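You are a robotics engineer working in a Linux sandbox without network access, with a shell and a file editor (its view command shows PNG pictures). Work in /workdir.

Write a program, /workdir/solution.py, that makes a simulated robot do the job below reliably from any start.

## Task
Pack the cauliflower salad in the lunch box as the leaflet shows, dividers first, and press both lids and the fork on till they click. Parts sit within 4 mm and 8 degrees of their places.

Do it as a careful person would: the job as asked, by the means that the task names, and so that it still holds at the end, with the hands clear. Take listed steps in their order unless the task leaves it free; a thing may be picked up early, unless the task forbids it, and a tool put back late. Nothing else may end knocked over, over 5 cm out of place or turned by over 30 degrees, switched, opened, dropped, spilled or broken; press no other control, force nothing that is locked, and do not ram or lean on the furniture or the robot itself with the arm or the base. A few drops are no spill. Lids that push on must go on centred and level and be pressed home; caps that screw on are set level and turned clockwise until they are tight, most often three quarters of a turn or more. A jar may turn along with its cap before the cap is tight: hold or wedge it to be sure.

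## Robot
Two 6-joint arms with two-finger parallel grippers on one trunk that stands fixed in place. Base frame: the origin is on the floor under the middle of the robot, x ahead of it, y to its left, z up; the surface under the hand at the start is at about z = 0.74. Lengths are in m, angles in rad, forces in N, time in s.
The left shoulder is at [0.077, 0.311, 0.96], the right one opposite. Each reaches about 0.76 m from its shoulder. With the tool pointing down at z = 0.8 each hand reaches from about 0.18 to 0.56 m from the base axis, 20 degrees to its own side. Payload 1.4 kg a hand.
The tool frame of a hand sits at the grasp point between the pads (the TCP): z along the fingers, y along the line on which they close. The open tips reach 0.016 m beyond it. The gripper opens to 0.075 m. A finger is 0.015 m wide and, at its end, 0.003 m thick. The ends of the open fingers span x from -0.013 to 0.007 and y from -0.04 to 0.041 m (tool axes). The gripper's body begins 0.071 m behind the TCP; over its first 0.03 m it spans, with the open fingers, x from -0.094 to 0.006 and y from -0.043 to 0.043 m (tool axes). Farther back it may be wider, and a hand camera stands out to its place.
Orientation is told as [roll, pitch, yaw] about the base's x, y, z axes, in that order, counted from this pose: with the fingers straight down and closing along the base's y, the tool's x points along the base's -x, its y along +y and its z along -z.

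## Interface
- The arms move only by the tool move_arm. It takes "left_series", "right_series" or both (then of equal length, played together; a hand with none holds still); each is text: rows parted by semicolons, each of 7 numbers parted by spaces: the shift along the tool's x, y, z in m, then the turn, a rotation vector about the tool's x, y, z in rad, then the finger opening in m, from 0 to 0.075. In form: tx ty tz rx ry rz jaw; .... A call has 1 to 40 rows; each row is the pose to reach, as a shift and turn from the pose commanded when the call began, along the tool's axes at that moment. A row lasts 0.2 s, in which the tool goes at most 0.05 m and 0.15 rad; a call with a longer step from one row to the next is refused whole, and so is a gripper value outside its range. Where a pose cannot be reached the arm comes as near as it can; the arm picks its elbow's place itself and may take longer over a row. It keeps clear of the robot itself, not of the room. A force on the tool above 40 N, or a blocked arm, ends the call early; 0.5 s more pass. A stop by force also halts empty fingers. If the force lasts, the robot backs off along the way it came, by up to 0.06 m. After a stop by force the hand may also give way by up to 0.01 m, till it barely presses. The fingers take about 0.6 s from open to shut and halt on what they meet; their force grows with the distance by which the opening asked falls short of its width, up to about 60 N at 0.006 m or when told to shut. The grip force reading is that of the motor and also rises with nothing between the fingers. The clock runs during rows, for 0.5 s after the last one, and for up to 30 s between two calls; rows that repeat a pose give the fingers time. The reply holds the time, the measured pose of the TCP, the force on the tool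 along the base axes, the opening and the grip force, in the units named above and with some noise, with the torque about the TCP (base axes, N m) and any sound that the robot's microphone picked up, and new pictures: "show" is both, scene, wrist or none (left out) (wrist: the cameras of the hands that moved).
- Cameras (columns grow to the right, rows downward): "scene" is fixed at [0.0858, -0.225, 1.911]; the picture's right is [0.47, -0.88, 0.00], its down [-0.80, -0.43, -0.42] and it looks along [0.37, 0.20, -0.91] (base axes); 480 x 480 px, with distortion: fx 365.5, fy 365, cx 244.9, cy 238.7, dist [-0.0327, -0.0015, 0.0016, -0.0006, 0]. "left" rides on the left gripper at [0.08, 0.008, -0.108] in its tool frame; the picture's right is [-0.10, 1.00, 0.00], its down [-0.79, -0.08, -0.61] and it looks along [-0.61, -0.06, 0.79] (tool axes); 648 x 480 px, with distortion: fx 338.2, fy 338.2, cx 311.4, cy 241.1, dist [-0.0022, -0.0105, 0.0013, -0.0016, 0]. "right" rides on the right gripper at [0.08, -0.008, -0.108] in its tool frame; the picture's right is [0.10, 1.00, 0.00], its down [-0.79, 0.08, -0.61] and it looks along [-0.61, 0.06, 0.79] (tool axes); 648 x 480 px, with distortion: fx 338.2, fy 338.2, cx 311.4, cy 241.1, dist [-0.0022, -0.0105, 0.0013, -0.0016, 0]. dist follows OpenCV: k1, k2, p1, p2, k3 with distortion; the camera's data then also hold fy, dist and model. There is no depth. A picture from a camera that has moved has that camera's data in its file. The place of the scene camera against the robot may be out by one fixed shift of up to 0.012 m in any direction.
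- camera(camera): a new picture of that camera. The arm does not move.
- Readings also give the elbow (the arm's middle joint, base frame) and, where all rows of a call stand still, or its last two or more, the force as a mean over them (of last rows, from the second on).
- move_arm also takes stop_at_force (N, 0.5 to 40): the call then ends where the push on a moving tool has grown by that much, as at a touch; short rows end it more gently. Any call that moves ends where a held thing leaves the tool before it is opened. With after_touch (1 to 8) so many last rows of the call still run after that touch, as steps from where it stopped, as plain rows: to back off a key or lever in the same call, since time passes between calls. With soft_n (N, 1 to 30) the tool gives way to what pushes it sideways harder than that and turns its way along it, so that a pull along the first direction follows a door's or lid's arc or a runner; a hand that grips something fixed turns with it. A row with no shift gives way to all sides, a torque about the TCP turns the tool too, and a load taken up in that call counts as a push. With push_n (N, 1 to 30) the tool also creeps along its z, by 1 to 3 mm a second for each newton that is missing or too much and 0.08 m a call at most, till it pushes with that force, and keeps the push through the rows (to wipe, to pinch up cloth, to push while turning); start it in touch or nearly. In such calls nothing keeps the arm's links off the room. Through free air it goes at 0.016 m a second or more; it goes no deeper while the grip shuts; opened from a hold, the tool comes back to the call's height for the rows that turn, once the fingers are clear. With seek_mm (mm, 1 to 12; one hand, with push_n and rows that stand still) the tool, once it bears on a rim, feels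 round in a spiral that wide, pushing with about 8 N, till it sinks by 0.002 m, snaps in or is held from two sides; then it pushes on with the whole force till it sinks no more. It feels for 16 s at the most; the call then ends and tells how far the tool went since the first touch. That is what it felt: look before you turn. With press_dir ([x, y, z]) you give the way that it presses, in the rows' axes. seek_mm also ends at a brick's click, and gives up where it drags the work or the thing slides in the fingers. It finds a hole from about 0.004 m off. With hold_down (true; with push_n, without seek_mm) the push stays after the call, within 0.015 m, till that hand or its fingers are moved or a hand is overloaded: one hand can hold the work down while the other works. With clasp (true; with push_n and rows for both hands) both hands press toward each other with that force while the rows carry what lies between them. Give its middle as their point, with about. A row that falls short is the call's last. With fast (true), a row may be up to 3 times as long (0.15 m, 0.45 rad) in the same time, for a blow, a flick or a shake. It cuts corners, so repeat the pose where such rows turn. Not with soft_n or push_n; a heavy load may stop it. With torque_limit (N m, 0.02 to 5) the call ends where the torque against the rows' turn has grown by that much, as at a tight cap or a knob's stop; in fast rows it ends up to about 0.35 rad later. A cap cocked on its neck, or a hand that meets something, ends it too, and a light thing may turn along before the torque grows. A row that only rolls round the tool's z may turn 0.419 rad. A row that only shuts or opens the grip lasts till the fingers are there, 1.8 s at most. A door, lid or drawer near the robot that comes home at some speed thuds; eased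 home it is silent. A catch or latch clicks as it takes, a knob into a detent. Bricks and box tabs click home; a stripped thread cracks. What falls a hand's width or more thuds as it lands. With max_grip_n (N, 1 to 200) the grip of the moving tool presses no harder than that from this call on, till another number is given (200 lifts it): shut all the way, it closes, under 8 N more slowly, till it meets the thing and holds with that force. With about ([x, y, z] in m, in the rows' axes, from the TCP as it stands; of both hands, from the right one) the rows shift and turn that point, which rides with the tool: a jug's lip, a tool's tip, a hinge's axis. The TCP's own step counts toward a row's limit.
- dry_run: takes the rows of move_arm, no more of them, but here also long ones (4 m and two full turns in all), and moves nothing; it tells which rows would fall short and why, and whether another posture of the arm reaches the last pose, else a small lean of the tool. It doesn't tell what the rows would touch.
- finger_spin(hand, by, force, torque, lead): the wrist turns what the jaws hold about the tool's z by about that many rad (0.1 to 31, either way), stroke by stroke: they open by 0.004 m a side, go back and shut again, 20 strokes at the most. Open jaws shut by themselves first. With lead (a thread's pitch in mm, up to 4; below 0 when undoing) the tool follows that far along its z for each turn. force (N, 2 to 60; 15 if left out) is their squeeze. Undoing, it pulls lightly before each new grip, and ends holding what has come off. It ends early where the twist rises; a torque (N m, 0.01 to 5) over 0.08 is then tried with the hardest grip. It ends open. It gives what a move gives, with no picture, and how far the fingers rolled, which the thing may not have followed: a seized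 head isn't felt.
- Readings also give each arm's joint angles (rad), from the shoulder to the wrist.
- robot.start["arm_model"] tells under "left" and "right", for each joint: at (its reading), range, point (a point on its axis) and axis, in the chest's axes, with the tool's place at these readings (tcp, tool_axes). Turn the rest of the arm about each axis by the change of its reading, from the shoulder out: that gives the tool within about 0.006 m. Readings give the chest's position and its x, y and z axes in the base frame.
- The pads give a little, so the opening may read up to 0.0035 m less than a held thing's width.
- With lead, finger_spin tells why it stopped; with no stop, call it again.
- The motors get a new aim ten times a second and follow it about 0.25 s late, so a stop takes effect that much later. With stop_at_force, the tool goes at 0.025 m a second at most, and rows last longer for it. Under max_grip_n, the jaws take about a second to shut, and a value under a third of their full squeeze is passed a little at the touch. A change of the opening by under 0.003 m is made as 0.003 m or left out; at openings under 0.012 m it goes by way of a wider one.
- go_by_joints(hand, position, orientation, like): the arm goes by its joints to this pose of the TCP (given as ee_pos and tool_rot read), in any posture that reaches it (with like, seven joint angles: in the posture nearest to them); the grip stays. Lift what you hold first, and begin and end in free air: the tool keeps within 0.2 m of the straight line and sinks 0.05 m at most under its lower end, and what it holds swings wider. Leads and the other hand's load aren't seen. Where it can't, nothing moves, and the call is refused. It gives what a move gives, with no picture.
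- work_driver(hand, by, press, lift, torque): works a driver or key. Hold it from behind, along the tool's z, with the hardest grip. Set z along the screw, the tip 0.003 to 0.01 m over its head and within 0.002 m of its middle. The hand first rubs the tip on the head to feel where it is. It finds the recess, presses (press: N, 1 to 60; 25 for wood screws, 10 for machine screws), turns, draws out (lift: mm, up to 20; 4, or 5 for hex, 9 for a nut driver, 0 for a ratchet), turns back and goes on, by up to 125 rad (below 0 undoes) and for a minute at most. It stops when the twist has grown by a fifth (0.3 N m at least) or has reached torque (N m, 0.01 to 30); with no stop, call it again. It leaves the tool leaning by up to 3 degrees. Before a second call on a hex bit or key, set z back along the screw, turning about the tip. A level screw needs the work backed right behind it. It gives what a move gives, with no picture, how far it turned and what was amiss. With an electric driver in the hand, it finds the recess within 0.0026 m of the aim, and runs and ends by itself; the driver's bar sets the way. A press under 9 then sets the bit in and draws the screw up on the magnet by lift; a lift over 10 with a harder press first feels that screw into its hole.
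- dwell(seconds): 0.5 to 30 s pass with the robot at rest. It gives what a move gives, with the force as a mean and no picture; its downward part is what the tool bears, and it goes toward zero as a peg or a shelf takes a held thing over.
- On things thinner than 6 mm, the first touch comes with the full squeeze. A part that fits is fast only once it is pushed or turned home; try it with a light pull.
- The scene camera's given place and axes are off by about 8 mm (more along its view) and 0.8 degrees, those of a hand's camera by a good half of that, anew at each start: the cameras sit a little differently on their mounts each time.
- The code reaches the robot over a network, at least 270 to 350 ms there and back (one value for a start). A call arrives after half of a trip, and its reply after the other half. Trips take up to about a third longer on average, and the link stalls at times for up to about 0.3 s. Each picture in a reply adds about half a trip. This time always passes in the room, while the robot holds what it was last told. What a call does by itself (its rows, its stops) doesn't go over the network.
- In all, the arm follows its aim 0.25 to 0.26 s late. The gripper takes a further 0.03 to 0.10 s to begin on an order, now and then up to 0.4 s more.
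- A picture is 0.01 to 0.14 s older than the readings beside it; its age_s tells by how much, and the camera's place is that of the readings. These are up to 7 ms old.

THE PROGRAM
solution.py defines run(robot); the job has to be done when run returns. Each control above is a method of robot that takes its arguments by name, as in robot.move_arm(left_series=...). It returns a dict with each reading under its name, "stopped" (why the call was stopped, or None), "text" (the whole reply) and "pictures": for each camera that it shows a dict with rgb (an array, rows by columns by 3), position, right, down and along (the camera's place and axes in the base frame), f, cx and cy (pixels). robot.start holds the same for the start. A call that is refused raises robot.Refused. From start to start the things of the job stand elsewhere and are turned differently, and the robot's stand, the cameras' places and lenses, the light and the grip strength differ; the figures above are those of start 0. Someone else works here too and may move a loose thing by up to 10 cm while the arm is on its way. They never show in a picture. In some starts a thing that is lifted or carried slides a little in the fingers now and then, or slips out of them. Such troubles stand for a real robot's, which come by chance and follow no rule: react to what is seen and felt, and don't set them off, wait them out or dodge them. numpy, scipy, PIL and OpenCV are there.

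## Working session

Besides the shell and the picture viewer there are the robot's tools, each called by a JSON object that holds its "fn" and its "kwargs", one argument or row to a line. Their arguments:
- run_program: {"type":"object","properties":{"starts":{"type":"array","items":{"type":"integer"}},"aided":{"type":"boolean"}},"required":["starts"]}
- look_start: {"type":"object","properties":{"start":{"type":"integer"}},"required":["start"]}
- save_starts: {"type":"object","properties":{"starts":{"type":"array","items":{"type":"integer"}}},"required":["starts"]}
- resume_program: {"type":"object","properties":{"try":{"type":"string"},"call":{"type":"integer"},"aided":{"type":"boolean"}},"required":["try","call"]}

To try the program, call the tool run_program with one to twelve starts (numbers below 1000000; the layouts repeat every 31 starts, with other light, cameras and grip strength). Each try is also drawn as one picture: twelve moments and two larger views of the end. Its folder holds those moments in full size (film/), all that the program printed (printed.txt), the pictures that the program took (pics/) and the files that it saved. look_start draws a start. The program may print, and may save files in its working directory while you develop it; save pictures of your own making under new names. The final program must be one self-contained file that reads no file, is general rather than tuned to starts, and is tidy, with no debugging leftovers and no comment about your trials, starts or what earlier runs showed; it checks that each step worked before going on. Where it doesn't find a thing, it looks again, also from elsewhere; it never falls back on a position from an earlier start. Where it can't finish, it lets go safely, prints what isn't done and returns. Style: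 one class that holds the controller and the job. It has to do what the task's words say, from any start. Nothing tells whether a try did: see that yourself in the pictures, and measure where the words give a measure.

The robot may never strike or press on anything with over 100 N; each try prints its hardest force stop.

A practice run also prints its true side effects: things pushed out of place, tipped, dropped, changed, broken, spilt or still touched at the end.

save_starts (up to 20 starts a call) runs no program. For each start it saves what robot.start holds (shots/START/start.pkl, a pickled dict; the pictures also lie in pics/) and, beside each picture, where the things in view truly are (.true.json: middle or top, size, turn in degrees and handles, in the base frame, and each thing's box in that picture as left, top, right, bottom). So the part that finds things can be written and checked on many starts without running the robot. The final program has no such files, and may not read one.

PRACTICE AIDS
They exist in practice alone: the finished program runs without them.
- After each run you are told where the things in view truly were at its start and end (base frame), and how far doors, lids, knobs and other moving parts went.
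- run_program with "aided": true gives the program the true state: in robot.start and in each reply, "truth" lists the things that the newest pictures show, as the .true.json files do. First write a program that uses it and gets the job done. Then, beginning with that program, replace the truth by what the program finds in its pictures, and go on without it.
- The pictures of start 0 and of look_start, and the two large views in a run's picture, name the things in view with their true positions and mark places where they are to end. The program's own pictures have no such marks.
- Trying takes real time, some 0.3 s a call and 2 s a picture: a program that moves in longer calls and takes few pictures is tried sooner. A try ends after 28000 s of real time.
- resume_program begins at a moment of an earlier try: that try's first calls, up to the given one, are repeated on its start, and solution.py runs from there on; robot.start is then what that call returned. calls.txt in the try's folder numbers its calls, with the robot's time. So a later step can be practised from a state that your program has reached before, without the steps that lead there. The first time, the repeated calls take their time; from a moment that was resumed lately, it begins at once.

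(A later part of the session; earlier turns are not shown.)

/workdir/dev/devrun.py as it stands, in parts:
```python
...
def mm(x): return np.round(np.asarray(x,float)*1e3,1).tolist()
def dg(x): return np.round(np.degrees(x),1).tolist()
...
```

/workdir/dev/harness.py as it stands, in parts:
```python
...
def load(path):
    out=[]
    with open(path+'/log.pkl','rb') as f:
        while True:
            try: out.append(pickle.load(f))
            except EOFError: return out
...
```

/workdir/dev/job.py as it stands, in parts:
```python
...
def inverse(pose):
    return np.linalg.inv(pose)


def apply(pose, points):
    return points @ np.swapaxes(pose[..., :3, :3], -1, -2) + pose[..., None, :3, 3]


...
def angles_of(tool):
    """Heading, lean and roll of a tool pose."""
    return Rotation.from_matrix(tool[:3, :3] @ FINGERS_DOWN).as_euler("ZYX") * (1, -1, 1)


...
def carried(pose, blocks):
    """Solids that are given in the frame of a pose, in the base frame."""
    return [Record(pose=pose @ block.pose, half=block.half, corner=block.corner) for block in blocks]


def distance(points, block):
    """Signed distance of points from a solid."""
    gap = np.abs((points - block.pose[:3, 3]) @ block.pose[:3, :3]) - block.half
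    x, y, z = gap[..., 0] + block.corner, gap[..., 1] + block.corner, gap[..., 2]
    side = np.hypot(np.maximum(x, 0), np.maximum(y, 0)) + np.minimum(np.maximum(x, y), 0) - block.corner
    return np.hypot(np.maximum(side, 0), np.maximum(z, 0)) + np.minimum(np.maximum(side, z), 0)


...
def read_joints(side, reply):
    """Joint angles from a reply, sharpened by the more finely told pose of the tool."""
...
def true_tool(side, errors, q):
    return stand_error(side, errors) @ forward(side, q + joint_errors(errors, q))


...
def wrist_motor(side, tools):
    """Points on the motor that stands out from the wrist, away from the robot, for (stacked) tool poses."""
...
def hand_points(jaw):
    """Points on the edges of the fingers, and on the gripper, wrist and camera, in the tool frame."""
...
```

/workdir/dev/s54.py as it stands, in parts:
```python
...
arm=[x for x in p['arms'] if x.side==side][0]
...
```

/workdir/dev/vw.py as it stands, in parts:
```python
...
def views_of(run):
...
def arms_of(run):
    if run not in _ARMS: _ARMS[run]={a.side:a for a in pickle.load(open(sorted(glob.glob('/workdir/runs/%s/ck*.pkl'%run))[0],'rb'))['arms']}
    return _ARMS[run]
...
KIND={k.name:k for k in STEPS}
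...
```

View /workdir/runs/025_start36/film.png

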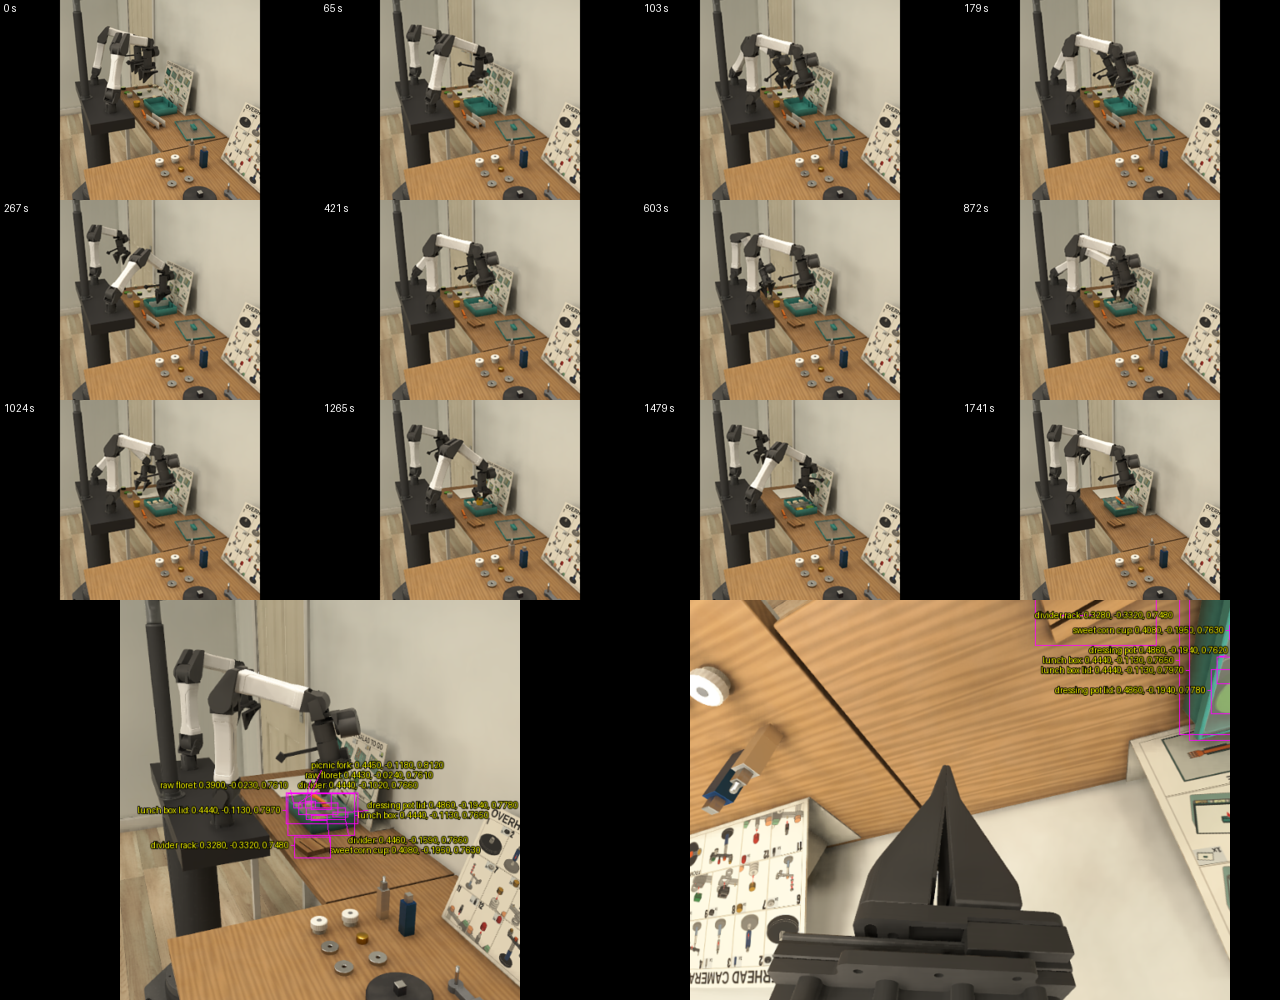

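```bash
cd /workdir && for s in 33 34 35 36; do echo == $s; grep -n "PICK\|FAILED\|STUDY\|SURVEY\|!\|let go\|NO PLAN\|box sh\|DONE div" runs/025_start$s/printed.txt | cut -d: -f2- | cut -c1-110 | grep -v "let go" | head -60; done
```

```text
== 33
54 SURVEY
73 PICK divider [ 0.408 -0.215] right cost0.4 direct
100 PICK divider [ 0.365 -0.208] right cost0.0 direct
132 DONE divider
132 STUDY floret [0.431 0.421]
139 PICK floret [0.349 0.322] left cost2.5 direct
168 PICK floret [0.432 0.421] left cost4.6 direct
204   box sh0.38 seen0.27 d [-0.3, 0.8, 0.1] -0.0 z 0.6 e [-6.5, 3.4]
211   PUT FAILED
252   PUT FAILED
264 STUDY floret [ 0.33 -0.1 ]
272 PICK floret [0.367 0.406] left cost4.0 direct
301 PICK floret [0.6   0.519] left cost3.6 direct
329 PICK floret [0.53  0.531] left cost3.1 direct
359 PICK floret [0.668 0.515] left cost3.1 [0.39 0.06]
384 PICK floret [0.391 0.059] left cost0.4 direct
411 PICK floret [ 0.329 -0.102] left cost1.0 direct
453 PICK floret [0.472 0.1  ] left cost6.4 direct
466   PICK FAILED w 44.5
466 STUDY floret [0.47 0.1 ]
472 PICK floret [0.473 0.1  ] left cost5.6 direct
485   PICK FAILED w 44.5
485 STUDY floret [0.47  0.099]
491 PICK floret [0.473 0.1  ] left cost5.5 direct
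535 PICK cucumber chunk [0.662 0.313] left cost4.4 [0.41 0.  ]
559 PICK cucumber chunk [ 0.41 -0.  ] right cost1.8 direct
596 PICK cucumber chunk [0.513 0.377] left cost3.6 direct
625 PICK cucumber chunk [0.625 0.423] left cost1.9 direct
667 PICK corn cup [0.385 0.247] left cost2.0 [ 0.35 -0.1 ]
690 PICK corn cup [ 0.349 -0.099] right cost0.5 direct
713 PICK dressing pot [0.366 0.133] right cost2.7 direct
746 PICK dressing pot lid [0.388 0.522] left cost6.1 direct
   ! 787 move_arm ['heard: snap']
803 PICK lunch box lid [ 0.573 -0.437] right cost0.5 direct
   ! 819 move_arm ['stopped in row 5 (right hand): the held thing left the tool; the commanded pose is now the
826   PUT FAILED
826 STUDY lunch box lid [0.523 0.011]
833 SURVEY
852 STUDY lunch box lid [ 0.446 -0.044]
858 SURVEY
878 STUDY lunch box lid [0.446 0.07 ]
885 SURVEY
904 PICK lunch box lid [0.446 0.069] left cost4.3 direct
907   PICK FAILED w 60.5
907 STUDY lunch box lid [0.446 0.069]
913 SURVEY
952 STUDY lunch box lid [ 0.451 -0.075]
958 SURVEY
998 PICK lunch box lid [ 0.45  -0.076] right cost5.6 [ 0.51 -0.4 ]
1000   PICK FAILED w 0.0
1000 STUDY lunch box lid [ 0.45  -0.076]
1006 SURVEY
1066 SURVEY
1126 SURVEY
1146 STUDY lunch box lid [ 0.447 -0.041]
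1152 SURVEY
1172 PICK lunch box lid [ 0.447 -0.04 ] right cost5.2 [ 0.51 -0.4 ]
1174   PICK FAILED w 0.0
1174 STUDY lunch box lid [ 0.447 -0.04 ]
1180 SURVEY
== 34
56 SURVEY
75 PICK divider [ 0.356 -0.36 ] right cost0.0 direct
99 PICK divider [ 0.311 -0.359] right cost0.0 direct
126 DONE divider
126 PICK floret [0.48  0.073] left cost2.5 direct
151 PICK floret [0.474 0.169] left cost3.0 direct
186 PICK floret [0.595 0.216] left cost4.6 [0.4  0.08]
212 PICK floret [0.396 0.081] right cost2.4 direct
228   PUT FAILED
228   PUT FAILED
239 STUDY floret [0.398 0.08 ]
247 PICK floret [0.497 0.257] left cost2.5 direct
269 PICK floret [0.422 0.334] left cost2.5 direct
304 PICK floret [0.573 0.333] left cost0.9 direct
331 PICK floret [0.396 0.08 ] right cost0.5 direct
371 PICK cucumber chunk [0.297 0.024] right cost1.1 direct
404 PICK cucumber chunk [0.542 0.42 ] left cost2.6 [0.3  0.02]
431 PICK cucumber chunk [0.297 0.022] right cost1.1 direct
460 PICK cucumber chunk [0.328 0.419] left cost1.8 direct
504 PICK corn cup [0.309 0.115] right cost0.4 direct
531 PICK dressing pot [0.319 0.207] right cost0.5 direct
556 PICK dressing pot lid [0.32  0.282] left cost2.4 [0.3  0.06]
578 PICK dressing pot lid [0.297 0.061] right cost0.2 direct
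   ! 635 move_arm ['heard: snap']
649 PICK lunch box lid [ 0.523 -0.446] right cost0.0 direct
   ! 686 move_arm ['heard: snap']
688 PICK fork [ 0.312 -0.097] right cost0.3 direct
   ! 724 move_arm ['heard: snap']
== 35
54 SURVEY
73 PICK divider [ 0.374 -0.281] right cost0.0 direct
102 PICK divider [ 0.332 -0.272] right cost0.0 direct
128 DONE divider
128 STUDY floret [0.304 0.47 ]
135 STUDY floret [0.423 0.298]
141 PICK floret [0.5   0.142] left cost2.5 direct
169 PICK floret [0.497 0.277] left cost2.6 direct
196 PICK floret [0.424 0.297] left cost2.5 direct
219 PICK floret [0.422 0.384] left cost2.5 direct
   ! 249 move_arm ["left hand out of reach, approached as far as the arm can: row 1 (row 1: the arm can't take
253 PICK floret [0.305 0.472] left cost0.2 direct
273 PICK floret [0.477 0.484] left cost0.1 direct
309 STUDY cucumber chunk [0.365 0.392]
315 PICK cucumber chunk [0.275 0.11 ] right cost1.1 direct
348 PICK cucumber chunk [0.61  0.261] left cost3.7 [ 0.3  -0.12]
368 PICK cucumber chunk [ 0.299 -0.121] right cost1.1 direct
396 PICK cucumber chunk [0.366 0.392] left cost1.2 direct
431 PICK corn cup [0.355 0.129] right cost0.6 direct
455 PICK dressing pot [0.322 0.266] left cost1.5 [0.3  0.14]
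475 PICK dressing pot [0.3   0.138] right cost0.0 direct
506 PICK dressing pot lid [0.289 0.38 ] left cost2.2 [0.3  0.14]
529 PICK dressing pot lid [0.299 0.139] right cost0.5 direct
   ! 573 move_arm ['heard: snap']
589 PICK lunch box lid [ 0.511 -0.401] right cost0.0 direct
   ! 627 move_arm ['heard: snap']
629 PICK fork [ 0.291 -0.002] right cost3.1 [ 0.28 -0.18]
649 PICK fork [ 0.279 -0.18 ] right cost0.5 direct
   ! 694 move_arm ['heard: snap']
== 36
54 SURVEY
73 PICK divider [ 0.348 -0.329] right cost0.0 direct
99 PICK divider [ 0.303 -0.337] right cost0.0 direct
127 DONE divider
127 PICK floret [0.486 0.096] left cost2.5 direct
159 PICK floret [0.498 0.258] left cost3.3 direct
161   PICK FAILED w 44.0
161 STUDY floret [0.498 0.258]
167 SURVEY
186 PICK floret [0.459 0.191] left cost3.3 direct
225 PICK floret [0.607 0.267] left cost5.1 [0.28 0.1 ]
249 PICK floret [0.281 0.099] right cost2.4 direct
284 PICK floret [0.587 0.348] left cost3.3 direct
317 PICK floret [0.435 0.43 ] left cost0.7 direct
344 PICK floret [0.569 0.428] left cost0.4 direct
390 PICK cucumber chunk [0.401 0.063] right cost1.1 direct
420 PICK cucumber chunk [0.402 0.219] left cost2.6 [0.3 0.1]
446 PICK cucumber chunk [0.299 0.1  ] right cost1.1 direct
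475 PICK cucumber chunk [0.322 0.435] left cost2.8 direct
512 PICK corn cup [0.31  0.004] right cost0.4 direct
540 PICK dressing pot [0.32  0.221] right cost0.5 direct
573 PICK dressing pot lid [0.326 0.322] left cost2.6 [0.3 0. ]
597 PICK dressing pot lid [ 0.301 -0.001] right cost0.6 direct
   ! 641 move_arm ['heard: snap']
655 PICK lunch box lid [ 0.51 -0.49] right cost0.0 direct
   ! 694 move_arm ['heard: snap']
696 PICK fork [ 0.308 -0.16 ] right cost0.1 direct
   ! 743 move_arm ['heard: snap']
```

```bash
cd /workdir && cat dev/s54.py; OMP_NUM_THREADS=1 python dev/s54.py 025_start33 810 828 right "lunch box lid" | cut -c1-220; cat dev/s49.py; sed -n '/^168 PICK/,/^272 PICK/p' runs/025_start33/printed.txt | cut -c1-140
```

```text
from vw import *
run=sys.argv[1];a,b=int(sys.argv[2]),int(sys.argv[3]);side=sys.argv[4] if len(sys.argv)>4 else 'right'
L=load('/workdir/runs/'+run)
p=pickle.load(open(sorted(glob.glob('/workdir/runs/%s/ck*.pkl'%run))[0],'rb'))
arm=[x for x in p['arms'] if x.side==side][0]
for n in range(a,b+1):
    name,kw,r=L[n]
    if name=='camera':
        T=r.get('truth') or []
        bx=[t for t in T if t['name']=='lunch box']
        print(n,'camera',[(t['name'],mm(t['centre']),t['tilt'],t.get('yaw',t.get('turn'))) for t in T if t['name'] in('lunch box',sys.argv[5] if len(sys.argv)>5 else 'divider')]);continue
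    q=read_joints(side,r);t=true_tool(side,arm.errors,q)
    print(n,name,len(kw.get(side+'_series','').split(';')),mm(t[:3,3]),dg(angles_of(t)),dg(q),np.round(r.get(side+'_mean force',r[side+'_ft_force']),0).tolist(),np.round(r[side+'_wrist_torque'],2).tolist())
810 move_arm 4 [567.3, -438.1, 790.5] [-14.0, 29.3, 0.4] [-16.2, 52.2, -14.8, 25.6, 3.3, 2.7] [1.0, -0.0, 2.0] [-0.09, -0.09, 0.02]
811 move_arm 5 [567.7, -438.3, 778.9] [-14.0, 29.0, 0.4] [-16.2, 53.7, -14.9, 24.4, 3.3, 2.7] [-1.0, 1.0, 2.0] [-0.06, 0.1, 0.02]
812 move_arm 8 [567.6, -438.0, 772.0] [-14.0, 30.2, 0.4] [-16.2, 53.6, -12.5, 21.0, 3.3, 2.7] [1.0, -0.0, 3.0] [-0.03, 0.17, 0.02]
813 move_arm 3 [566.8, -438.0, 770.1] [-14.0, 30.3, 0.6] [-16.3, 53.5, -11.9, 20.4, 3.5, 2.7] [1.0, -0.0, 3.0] [-0.01, 0.45, 0.05]
814 move_arm 14 [561.7, -433.0, 831.6] [-13.8, 28.4, 0.7] [-15.9, 47.7, -16.8, 32.9, 3.5, 2.8] [-1.0, 0.0, -5.0] [-0.06, -0.11, -0.01]
815 move_arm 40 [512.4, 8.3, 873.0] [0.7, 28.7, -0.5] [35.4, 54.9, -39.8, 53.3, -14.3, 36.0] [-10.0, -8.0, -3.0] [0.04, -0.12, -0.05]
816 move_arm 1 [512.1, 8.2, 873.0] [0.8, 28.6, -0.5] [35.3, 54.9, -39.9, 53.4, -14.2, 36.0] [-11.0, -8.0, -3.0] [0.04, -0.15, -0.12]
817 camera [('lunch box', [521.0, 13.0, 765.0], 0, -89.0), ('lunch box lid', [517.0, 9.0, 852.0], 3, -89.0)]
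818 move_arm 14 [507.4, 11.6, 867.8] [1.2, 31.2, -0.7] [36.5, 51.7, -32.0, 46.8, -16.0, 36.0] [10.0, 8.0, -1.0] [0.02, 0.17, -0.02]
819 move_arm 9 [511.3, 12.3, 857.6] [0.9, 32.6, -0.4] [36.5, 51.7, -29.2, 42.6, -16.7, 35.9] [1.0, -0.0, 0.0] [-0.01, 0.0, -0.01]
820 go_by_joints 1 [511.5, 12.0, 857.5] [0.8, 32.6, -0.4] [36.5, 51.7, -29.2, 42.6, -16.7, 36.0] [1.0, -0.0, -0.0] [0.01, 0.02, -0.01]
821 dwell 1 [511.4, 12.1, 857.5] [0.8, 32.6, -0.4] [36.5, 51.7, -29.2, 42.6, -16.7, 36.0] [0.0, 0.0, -0.0] [-0.02, -0.01, 0.02]
822 move_arm 11 [513.6, 15.4, 831.3] [0.5, 33.1, 0.6] [36.5, 53.2, -25.8, 36.8, -16.3, 36.0] [3.0, 2.0, 7.0] [-0.07, 0.06, -0.03]
823 move_arm 4 [513.3, 15.1, 831.4] [0.6, 33.0, 0.5] [36.5, 53.2, -25.8, 36.9, -16.3, 35.9] [1.0, 1.0, 5.0] [0.01, -0.09, -0.02]
824 move_arm 3 [513.3, 15.1, 831.4] [0.6, 33.0, 0.5] [36.5, 53.2, -25.8, 36.9, -16.3, 35.9] [2.0, 1.0, 4.0] [-0.03, -0.06, 0.01]
825 move_arm 3 [513.1, 15.3, 831.4] [0.6, 33.0, 0.5] [36.5, 53.2, -25.8, 36.9, -16.3, 36.0] [3.0, 2.0, 5.0] [-0.03, -0.03, 0.0]
826 move_arm 13 [511.9, 13.8, 889.1] [0.5, 33.0, 0.5] [36.4, 50.2, -33.6, 47.7, -16.2, 35.9] [-1.0, -1.0, -4.0] [0.02, -0.17, -0.06]
827 move_arm 25 [307.7, -459.0, 975.6] [-28.7, 12.9, 0.6] [-33.1, 5.7, 9.2, 64.8, 3.3, 0.4] [-5.0, 4.0, -4.0] [-0.14, -0.05, -0.07]
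828 move_arm 1 [307.7, -459.1, 976.2] [-28.7, 12.9, 0.6] [-33.1, 5.7, 9.0, 65.0, 3.3, 0.4] [-4.0, 4.0, -3.0] [-0.12, -0.05, -0.03]
from vw import *
run=sys.argv[1];ns=[int(a) for a in sys.argv[2:]]
ims=[]
V=views_of(run)
for i,v in enumerate(V):
    if v.n not in ns: continue
    view=build(v);im=np.clip(view.image*1.0,0,255).astype(np.uint8).copy()
    nxt=V[min(i+1,len(V)-1)]
    for k,P,pl,h in v.things:
        if k in('floret','cucumber chunk') and not h: continue
        for piece in KIND[k].parts:
            if in_view(view,P[:3,3]) or h: dots(im,view,outline(view,apply(P,piece.corners),.004)[0],(255,0,0) if h else (0,0,255))
    dots(im,view,outline(view,apply(v.box,BOX_SHELL.corners),.008)[0],(255,255,0))
    ims.append(im)
sheet(ims,2)
168 PICK floret [0.432 0.421] left cost4.6 direct
170   confirm floret 1 sc0.89 seen0.72 d [-0.1, 0.2, 0.0] e[2.9, 2.2, 1.3] t64/63
176   down [0.6, 0.2, 0.2] [0.1, 0.3, -0.4] att [23.0, 47.0, -6.0] F [1.0, 0.0, 3.0]
181   grip sc0.79 seen0.81 w 38.7 d [0.5, -0.0, 0.2] [-0.0, -0.1, -0.0] e[2.3, 0.7, 0.7] t0/3
193   down [8.1, -0.7, 8.3] [0.1, -2.9, 0.4] att [-120.0, -15.0, 11.0] F [5.0, -5.0, 7.0]
199   grip sc0.79 seen0.81 w 38.7 d [0.2, -0.0, 0.0] [-0.0, -0.0, -0.0] e[2.5, 2.6, 0.3] t2/4
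204   grip sc0.83 seen0.79 w 38.7 d [0.1, -0.0, -0.0] [-0.0, -0.0, -0.0] e[2.4, 3.7, 0.9] t0/3
204   box sh0.38 seen0.27 d [-0.3, 0.8, 0.1] -0.0 z 0.6 e [-6.5, 3.4]
206   down [3.1, 0.0, 9.1] [0.7, -1.4, 0.5] att [-122.0, -15.0, 11.0] F [-4.0, 3.0, 5.0]
211   PUT FAILED
213   grip sc0.81 seen0.84 w 38.7 d [0.1, -0.1, -0.0] [-0.0, -0.0, -0.0] e[1.8, 2.4, 0.5] t0/4
230   down [3.6, -3.0, 10.9] [0.6, -2.1, 1.5] att [-138.0, -15.0, 11.0] F [-10.0, 6.0, 6.0]
236   grip sc0.67 seen0.84 w 38.7 d [0.0, -0.1, 0.0] [-0.0, -0.0, -0.0] e[2.4, 1.8, 0.2] t1/4
241   grip sc0.66 seen0.85 w 38.7 d [-0.0, -0.0, 0.1] [-0.0, 0.0, -0.0] e[1.8, 1.8, -0.3] t0/3
244   grip sc0.68 seen0.85 w 38.7 d [-0.1, -0.1, -0.1] [-0.0, 0.0, -0.0] e[1.9, 0.9, -0.2] t1/5
247   down [4.1, -1.9, 7.6] [-0.8, -1.8, -0.2] att [-137.0, -15.0, 11.0] F [3.0, -4.0, 8.0]
252   PUT FAILED
254   grip sc0.73 seen0.85 w 38.7 d [0.0, -0.0, 0.1] [-0.0, -0.0, -0.0] e[1.4, 1.6, 1.0] t0/5
262   down [0.8, -1.5, 1.9] [-0.1, 0.2, -0.5] att [-165.0, -15.0, 11.0] F [0.0, -0.0, 2.0]
264 STUDY floret [ 0.33 -0.1 ]
272   studied [0.91] e[-0.5, 0.3, -0.2] t0/0
272 PICK floret [0.367 0.406] left cost4.0 direct
```

```bash
cd /workdir && cat > dev/s74.py <<'EOF'
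"""which hand point is nearest to what, at given calls"""
from vw import *
run=sys.argv[1];side=sys.argv[2];L=load('/workdir/runs/'+run);V=views_of(run);arm=arms_of(run)[side]
for n in map(int,sys.argv[3:]):
    v=[v for v in V if v.n<=n][-1];w=[v for v in V if v.n>n][0];r=L[n][2];q=read_joints(side,r);t=true_tool(side,arm.errors,q)
    P=hand_points(r[side+'_gripper_width']);W=np.vstack([apply(t,P),wrist_motor(side,t[None])[0]]);P=np.vstack([P,np.full((16,3),9.)])
    for lab,box in(('before',v.box),('after',w.box)):
      B=[('wall%d'%i,b) for i,b in enumerate(carried(box,BOX_WALLS))]+[('rib',b) for b in carried(box,BOX_RIBS)]+[(k,b) for k,Q,pl,h in v.things if not h for b in carried(box@inverse(v.box)@Q,KIND[k].bodies)]
      D=sorted([(distance(W,b).min(),nm,mm(P[distance(W,b).argmin()])) for nm,b in B])[:3]
      print(n,lab,mm((inverse(box)@t)[:3,3]),dg(angles_of(inverse(box)@t)),[(round(d*1e3,1),nm,p) for d,nm,p in D])
EOF
OMP_NUM_THREADS=1 python dev/s74.py 025_start33 left 193 206 230 247; OMP_NUM_THREADS=1 python dev/s54.py 025_start33 186 208 left "none" | cut -c1-220; cat > /tmp/w.py <<'EOF'
import sys; sys.path.insert(0,'/workdir/dev')
from harness import *
L=load('/workdir/runs/'+sys.argv[1]);s=sys.argv[2]
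for n in range(int(sys.argv[3]),int(sys.argv[4])+1):
    r=L[n][2];print(n,L[n][0],r.get('time'),r.get(s+'_gripper_width'),r.get(s+'_grip_force'),r.get('stopped'))
EOF
python /tmp/w.py 025_start33 right 812 828;python /tmp/w.py 024_start32 left 283 288
```

```text
193 before [56.7, 36.8, 49.4] [-118.7, -16.8, 14.2] [(np.float64(-1.0), 'divider', [-17.8, 19.3, 2.0]), (np.float64(-1.0), 'wall0', [7.0, 19.3, 12.5]), (np.float64(-0.0), 'rib', [-11.4, 23.6, 9.0])]
193 after [56.7, 36.6, 49.3] [-118.8, -16.8, 14.2] [(np.float64(-1.1), 'divider', [-17.8, 19.3, 2.0]), (np.float64(-0.9), 'wall0', [7.0, 19.3, 9.0]), (np.float64(-0.3), 'rib', [-11.4, 23.6, 9.0])]
206 before [51.4, 36.8, 48.5] [-119.4, -16.6, 12.3] [(np.float64(-1.0), 'divider', [-17.8, 19.3, 2.0]), (np.float64(-0.2), 'wall0', [7.0, 22.3, 16.0]), (np.float64(3.8), 'rib', [-11.4, 23.6, 9.0])]
206 after [51.4, 36.8, 48.5] [-119.4, -16.6, 12.3] [(np.float64(-1.0), 'divider', [-17.8, 19.3, 2.0]), (np.float64(-0.2), 'wall0', [7.0, 22.3, 16.0]), (np.float64(3.8), 'rib', [-11.4, 23.6, 9.0])]
230 before [53.3, 37.6, 50.3] [-133.0, -17.2, 12.4] [(np.float64(-0.9), 'divider', [-17.8, 19.3, 2.0]), (np.float64(-0.5), 'wall0', [7.0, 22.3, 16.0]), (np.float64(3.4), 'rib', [-5.0, 22.3, 16.0])]
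230 after [52.7, 37.3, 50.4] [-133.1, -17.2, 12.5] [(np.float64(-0.8), 'divider', [-17.8, 19.3, 2.0]), (np.float64(0.1), 'wall0', [7.0, 22.3, 16.0]), (np.float64(3.4), 'rib', [-5.0, 22.3, 16.0])]
247 before [54.2, 37.4, 49.1] [-134.4, -16.2, 13.6] [(np.float64(-1.2), 'divider', [-17.8, 19.3, 2.0]), (np.float64(-1.1), 'wall0', [7.0, 22.3, 16.0]), (np.float64(2.4), 'rib', [-5.0, 22.3, 16.0])]
247 after [54.0, 38.1, 48.7] [-134.4, -16.2, 13.5] [(np.float64(-1.1), 'divider', [-17.8, 19.3, 2.0]), (np.float64(-0.9), 'wall0', [7.0, 22.3, 16.0]), (np.float64(3.1), 'rib', [-5.0, 22.3, 16.0])]
186 move_arm 6 [552.9, 60.3, 794.0] [-120.9, -14.7, 11.1] [-35.8, 66.5, -41.1, 55.7, 17.2, 89.3] [-9.0, 7.0, 1.0] [-0.11, -0.03, 0.04]
187 move_arm 4 [552.1, 60.6, 794.1] [-120.1, -14.6, 11.2] [-35.8, 66.5, -41.1, 55.7, 17.3, 88.5] [-7.0, 6.0, 1.0] [-0.06, -0.02, -0.08]
188 camera [('lunch box', [503.0, 22.0, 765.0], 0, -90.0)]
189 move_arm 4 [551.6, 60.8, 792.3] [-120.2, -14.6, 10.9] [-35.8, 66.8, -41.4, 56.0, 17.3, 88.5] [-10.0, 8.0, 1.0] [-0.1, 0.03, -0.06]
190 move_arm 6 [552.8, 60.2, 792.9] [-121.8, -15.0, 10.5] [-35.8, 66.8, -41.5, 56.1, 17.3, 90.1] [-7.0, 5.0, 0.0] [-0.09, -0.03, 0.08]
191 camera [('lunch box', [503.0, 22.0, 765.0], 0, -90.0)]
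192 move_arm 5 [557.2, 57.9, 789.7] [-120.0, -15.0, 12.1] [-35.9, 67.7, -42.2, 54.7, 17.7, 88.7] [-8.0, 6.0, 4.0] [-0.07, 0.09, -0.11]
193 move_arm 6 [562.0, 59.4, 789.2] [-119.1, -16.8, 13.9] [-36.0, 67.4, -40.5, 51.8, 19.7, 88.6] [5.0, -5.0, 7.0] [-0.2, 0.0, -0.17]
194 move_arm 6 [561.9, 59.5, 789.0] [-119.5, -16.9, 13.7] [-36.0, 67.4, -40.4, 51.8, 19.7, 88.9] [4.0, -4.0, 7.0] [-0.17, -0.05, 0.02]
195 move_arm 5 [562.0, 59.9, 789.0] [-119.5, -16.9, 13.7] [-36.0, 67.4, -40.4, 51.9, 19.8, 88.9] [3.0, -3.0, 6.0] [-0.19, -0.02, 0.08]
196 move_arm 5 [561.8, 59.5, 789.0] [-119.5, -17.0, 13.7] [-36.0, 67.4, -40.5, 51.9, 19.8, 88.9] [2.0, -1.0, 6.0] [-0.21, -0.07, 0.03]
197 move_arm 5 [561.9, 59.8, 789.0] [-119.5, -17.0, 13.7] [-36.0, 67.4, -40.4, 51.9, 19.8, 88.9] [2.0, -2.0, 5.0] [-0.15, -0.07, 0.03]
198 move_arm 6 [560.1, 62.0, 789.6] [-119.8, -17.3, 12.8] [-36.0, 67.5, -40.9, 53.1, 20.0, 89.0] [-8.0, 6.0, 0.0] [-0.02, -0.1, 0.07]
199 camera [('lunch box', [510.0, 23.0, 765.0], 0, -92.0)]
200 move_arm 7 [551.1, 64.3, 789.3] [-121.9, -16.5, 10.9] [-36.0, 65.5, -37.4, 52.9, 18.8, 90.4] [10.0, -8.0, -2.0] [0.06, -0.05, 0.07]
201 move_arm 5 [553.1, 60.4, 793.2] [-121.1, -15.6, 11.8] [-36.0, 65.6, -38.7, 53.4, 18.1, 89.7] [-0.0, 0.0, -2.0] [0.08, -0.06, 0.01]
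202 move_arm 4 [553.0, 60.5, 793.0] [-121.7, -15.6, 11.6] [-36.0, 65.6, -38.6, 53.4, 18.0, 90.2] [4.0, -3.0, -1.0] [0.02, -0.06, 0.03]
203 move_arm 4 [552.4, 61.0, 792.9] [-120.9, -15.3, 11.7] [-35.9, 65.5, -38.6, 53.5, 17.8, 89.5] [6.0, -4.0, -1.0] [0.05, -0.05, -0.03]
204 camera [('lunch box', [510.0, 23.0, 765.0], 0, -92.0)]
205 move_arm 5 [556.6, 61.5, 789.4] [-121.1, -16.6, 12.3] [-36.0, 66.2, -38.6, 52.1, 19.1, 90.0] [-5.0, 3.0, 5.0] [-0.13, 0.06, 0.01]
206 move_arm 5 [556.3, 60.9, 788.9] [-121.2, -16.5, 12.3] [-36.0, 66.2, -38.5, 52.0, 19.0, 90.1] [-4.0, 3.0, 5.0] [-0.09, 0.03, 0.01]
207 move_arm 4 [556.4, 60.9, 788.8] [-121.2, -16.5, 12.3] [-36.0, 66.2, -38.5, 52.0, 19.0, 90.1] [-4.0, 2.0, 6.0] [-0.08, 0.02, 0.0]
208 move_arm 4 [556.6, 61.0, 788.8] [-121.1, -16.4, 12.4] [-36.0, 66.2, -38.5, 52.0, 18.9, 90.0] [-5.0, 3.0, 6.0] [-0.13, -0.03, 0.0]
812 move_arm 1904.6 0.0749 0.1 None
813 move_arm 1906.7 0.0598 31.2 None
814 move_arm 1910.4 0.0598 30.8 None
815 move_arm 1919.3 0.0595 29.7 None
816 move_arm 1920.3 0.0595 29.9 None
817 camera None None None None
818 move_arm 1924.8 0.0595 30.0 None
819 move_arm 1927.8 0.0054 0.1 stopped in row 5 (right hand): the held thing left the tool; the commanded pose is now the measured one
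820 go_by_joints 1928.9 0.0 14.4 None
821 dwell 1930.2 0.0 15.0 None
822 move_arm 1933.3 0.0 15.3 None
823 move_arm 1935.0 0.0 14.8 None
824 move_arm 1936.4 0.0 14.9 None
825 move_arm 1937.9 0.0 15.0 None
826 move_arm 1941.3 0.0 14.9 None
827 move_arm 1947.2 0.0 15.1 None
828 move_arm 1953.5 0.0 14.4 None
283 move_arm 704.2 0.0544 0.1 None
284 move_arm 706.8 0.0371 6.2 None
285 move_arm 710.2 0.0171 0.1 stopped in row 11 (left hand): the held thing left the tool; the commanded pose is now the measured one
286 go_by_joints 711.2 0.0 41.5 None
287 dwell 712.5 0.0 42.3 None
288 move_arm 716.7 0.0 42.1 None
```

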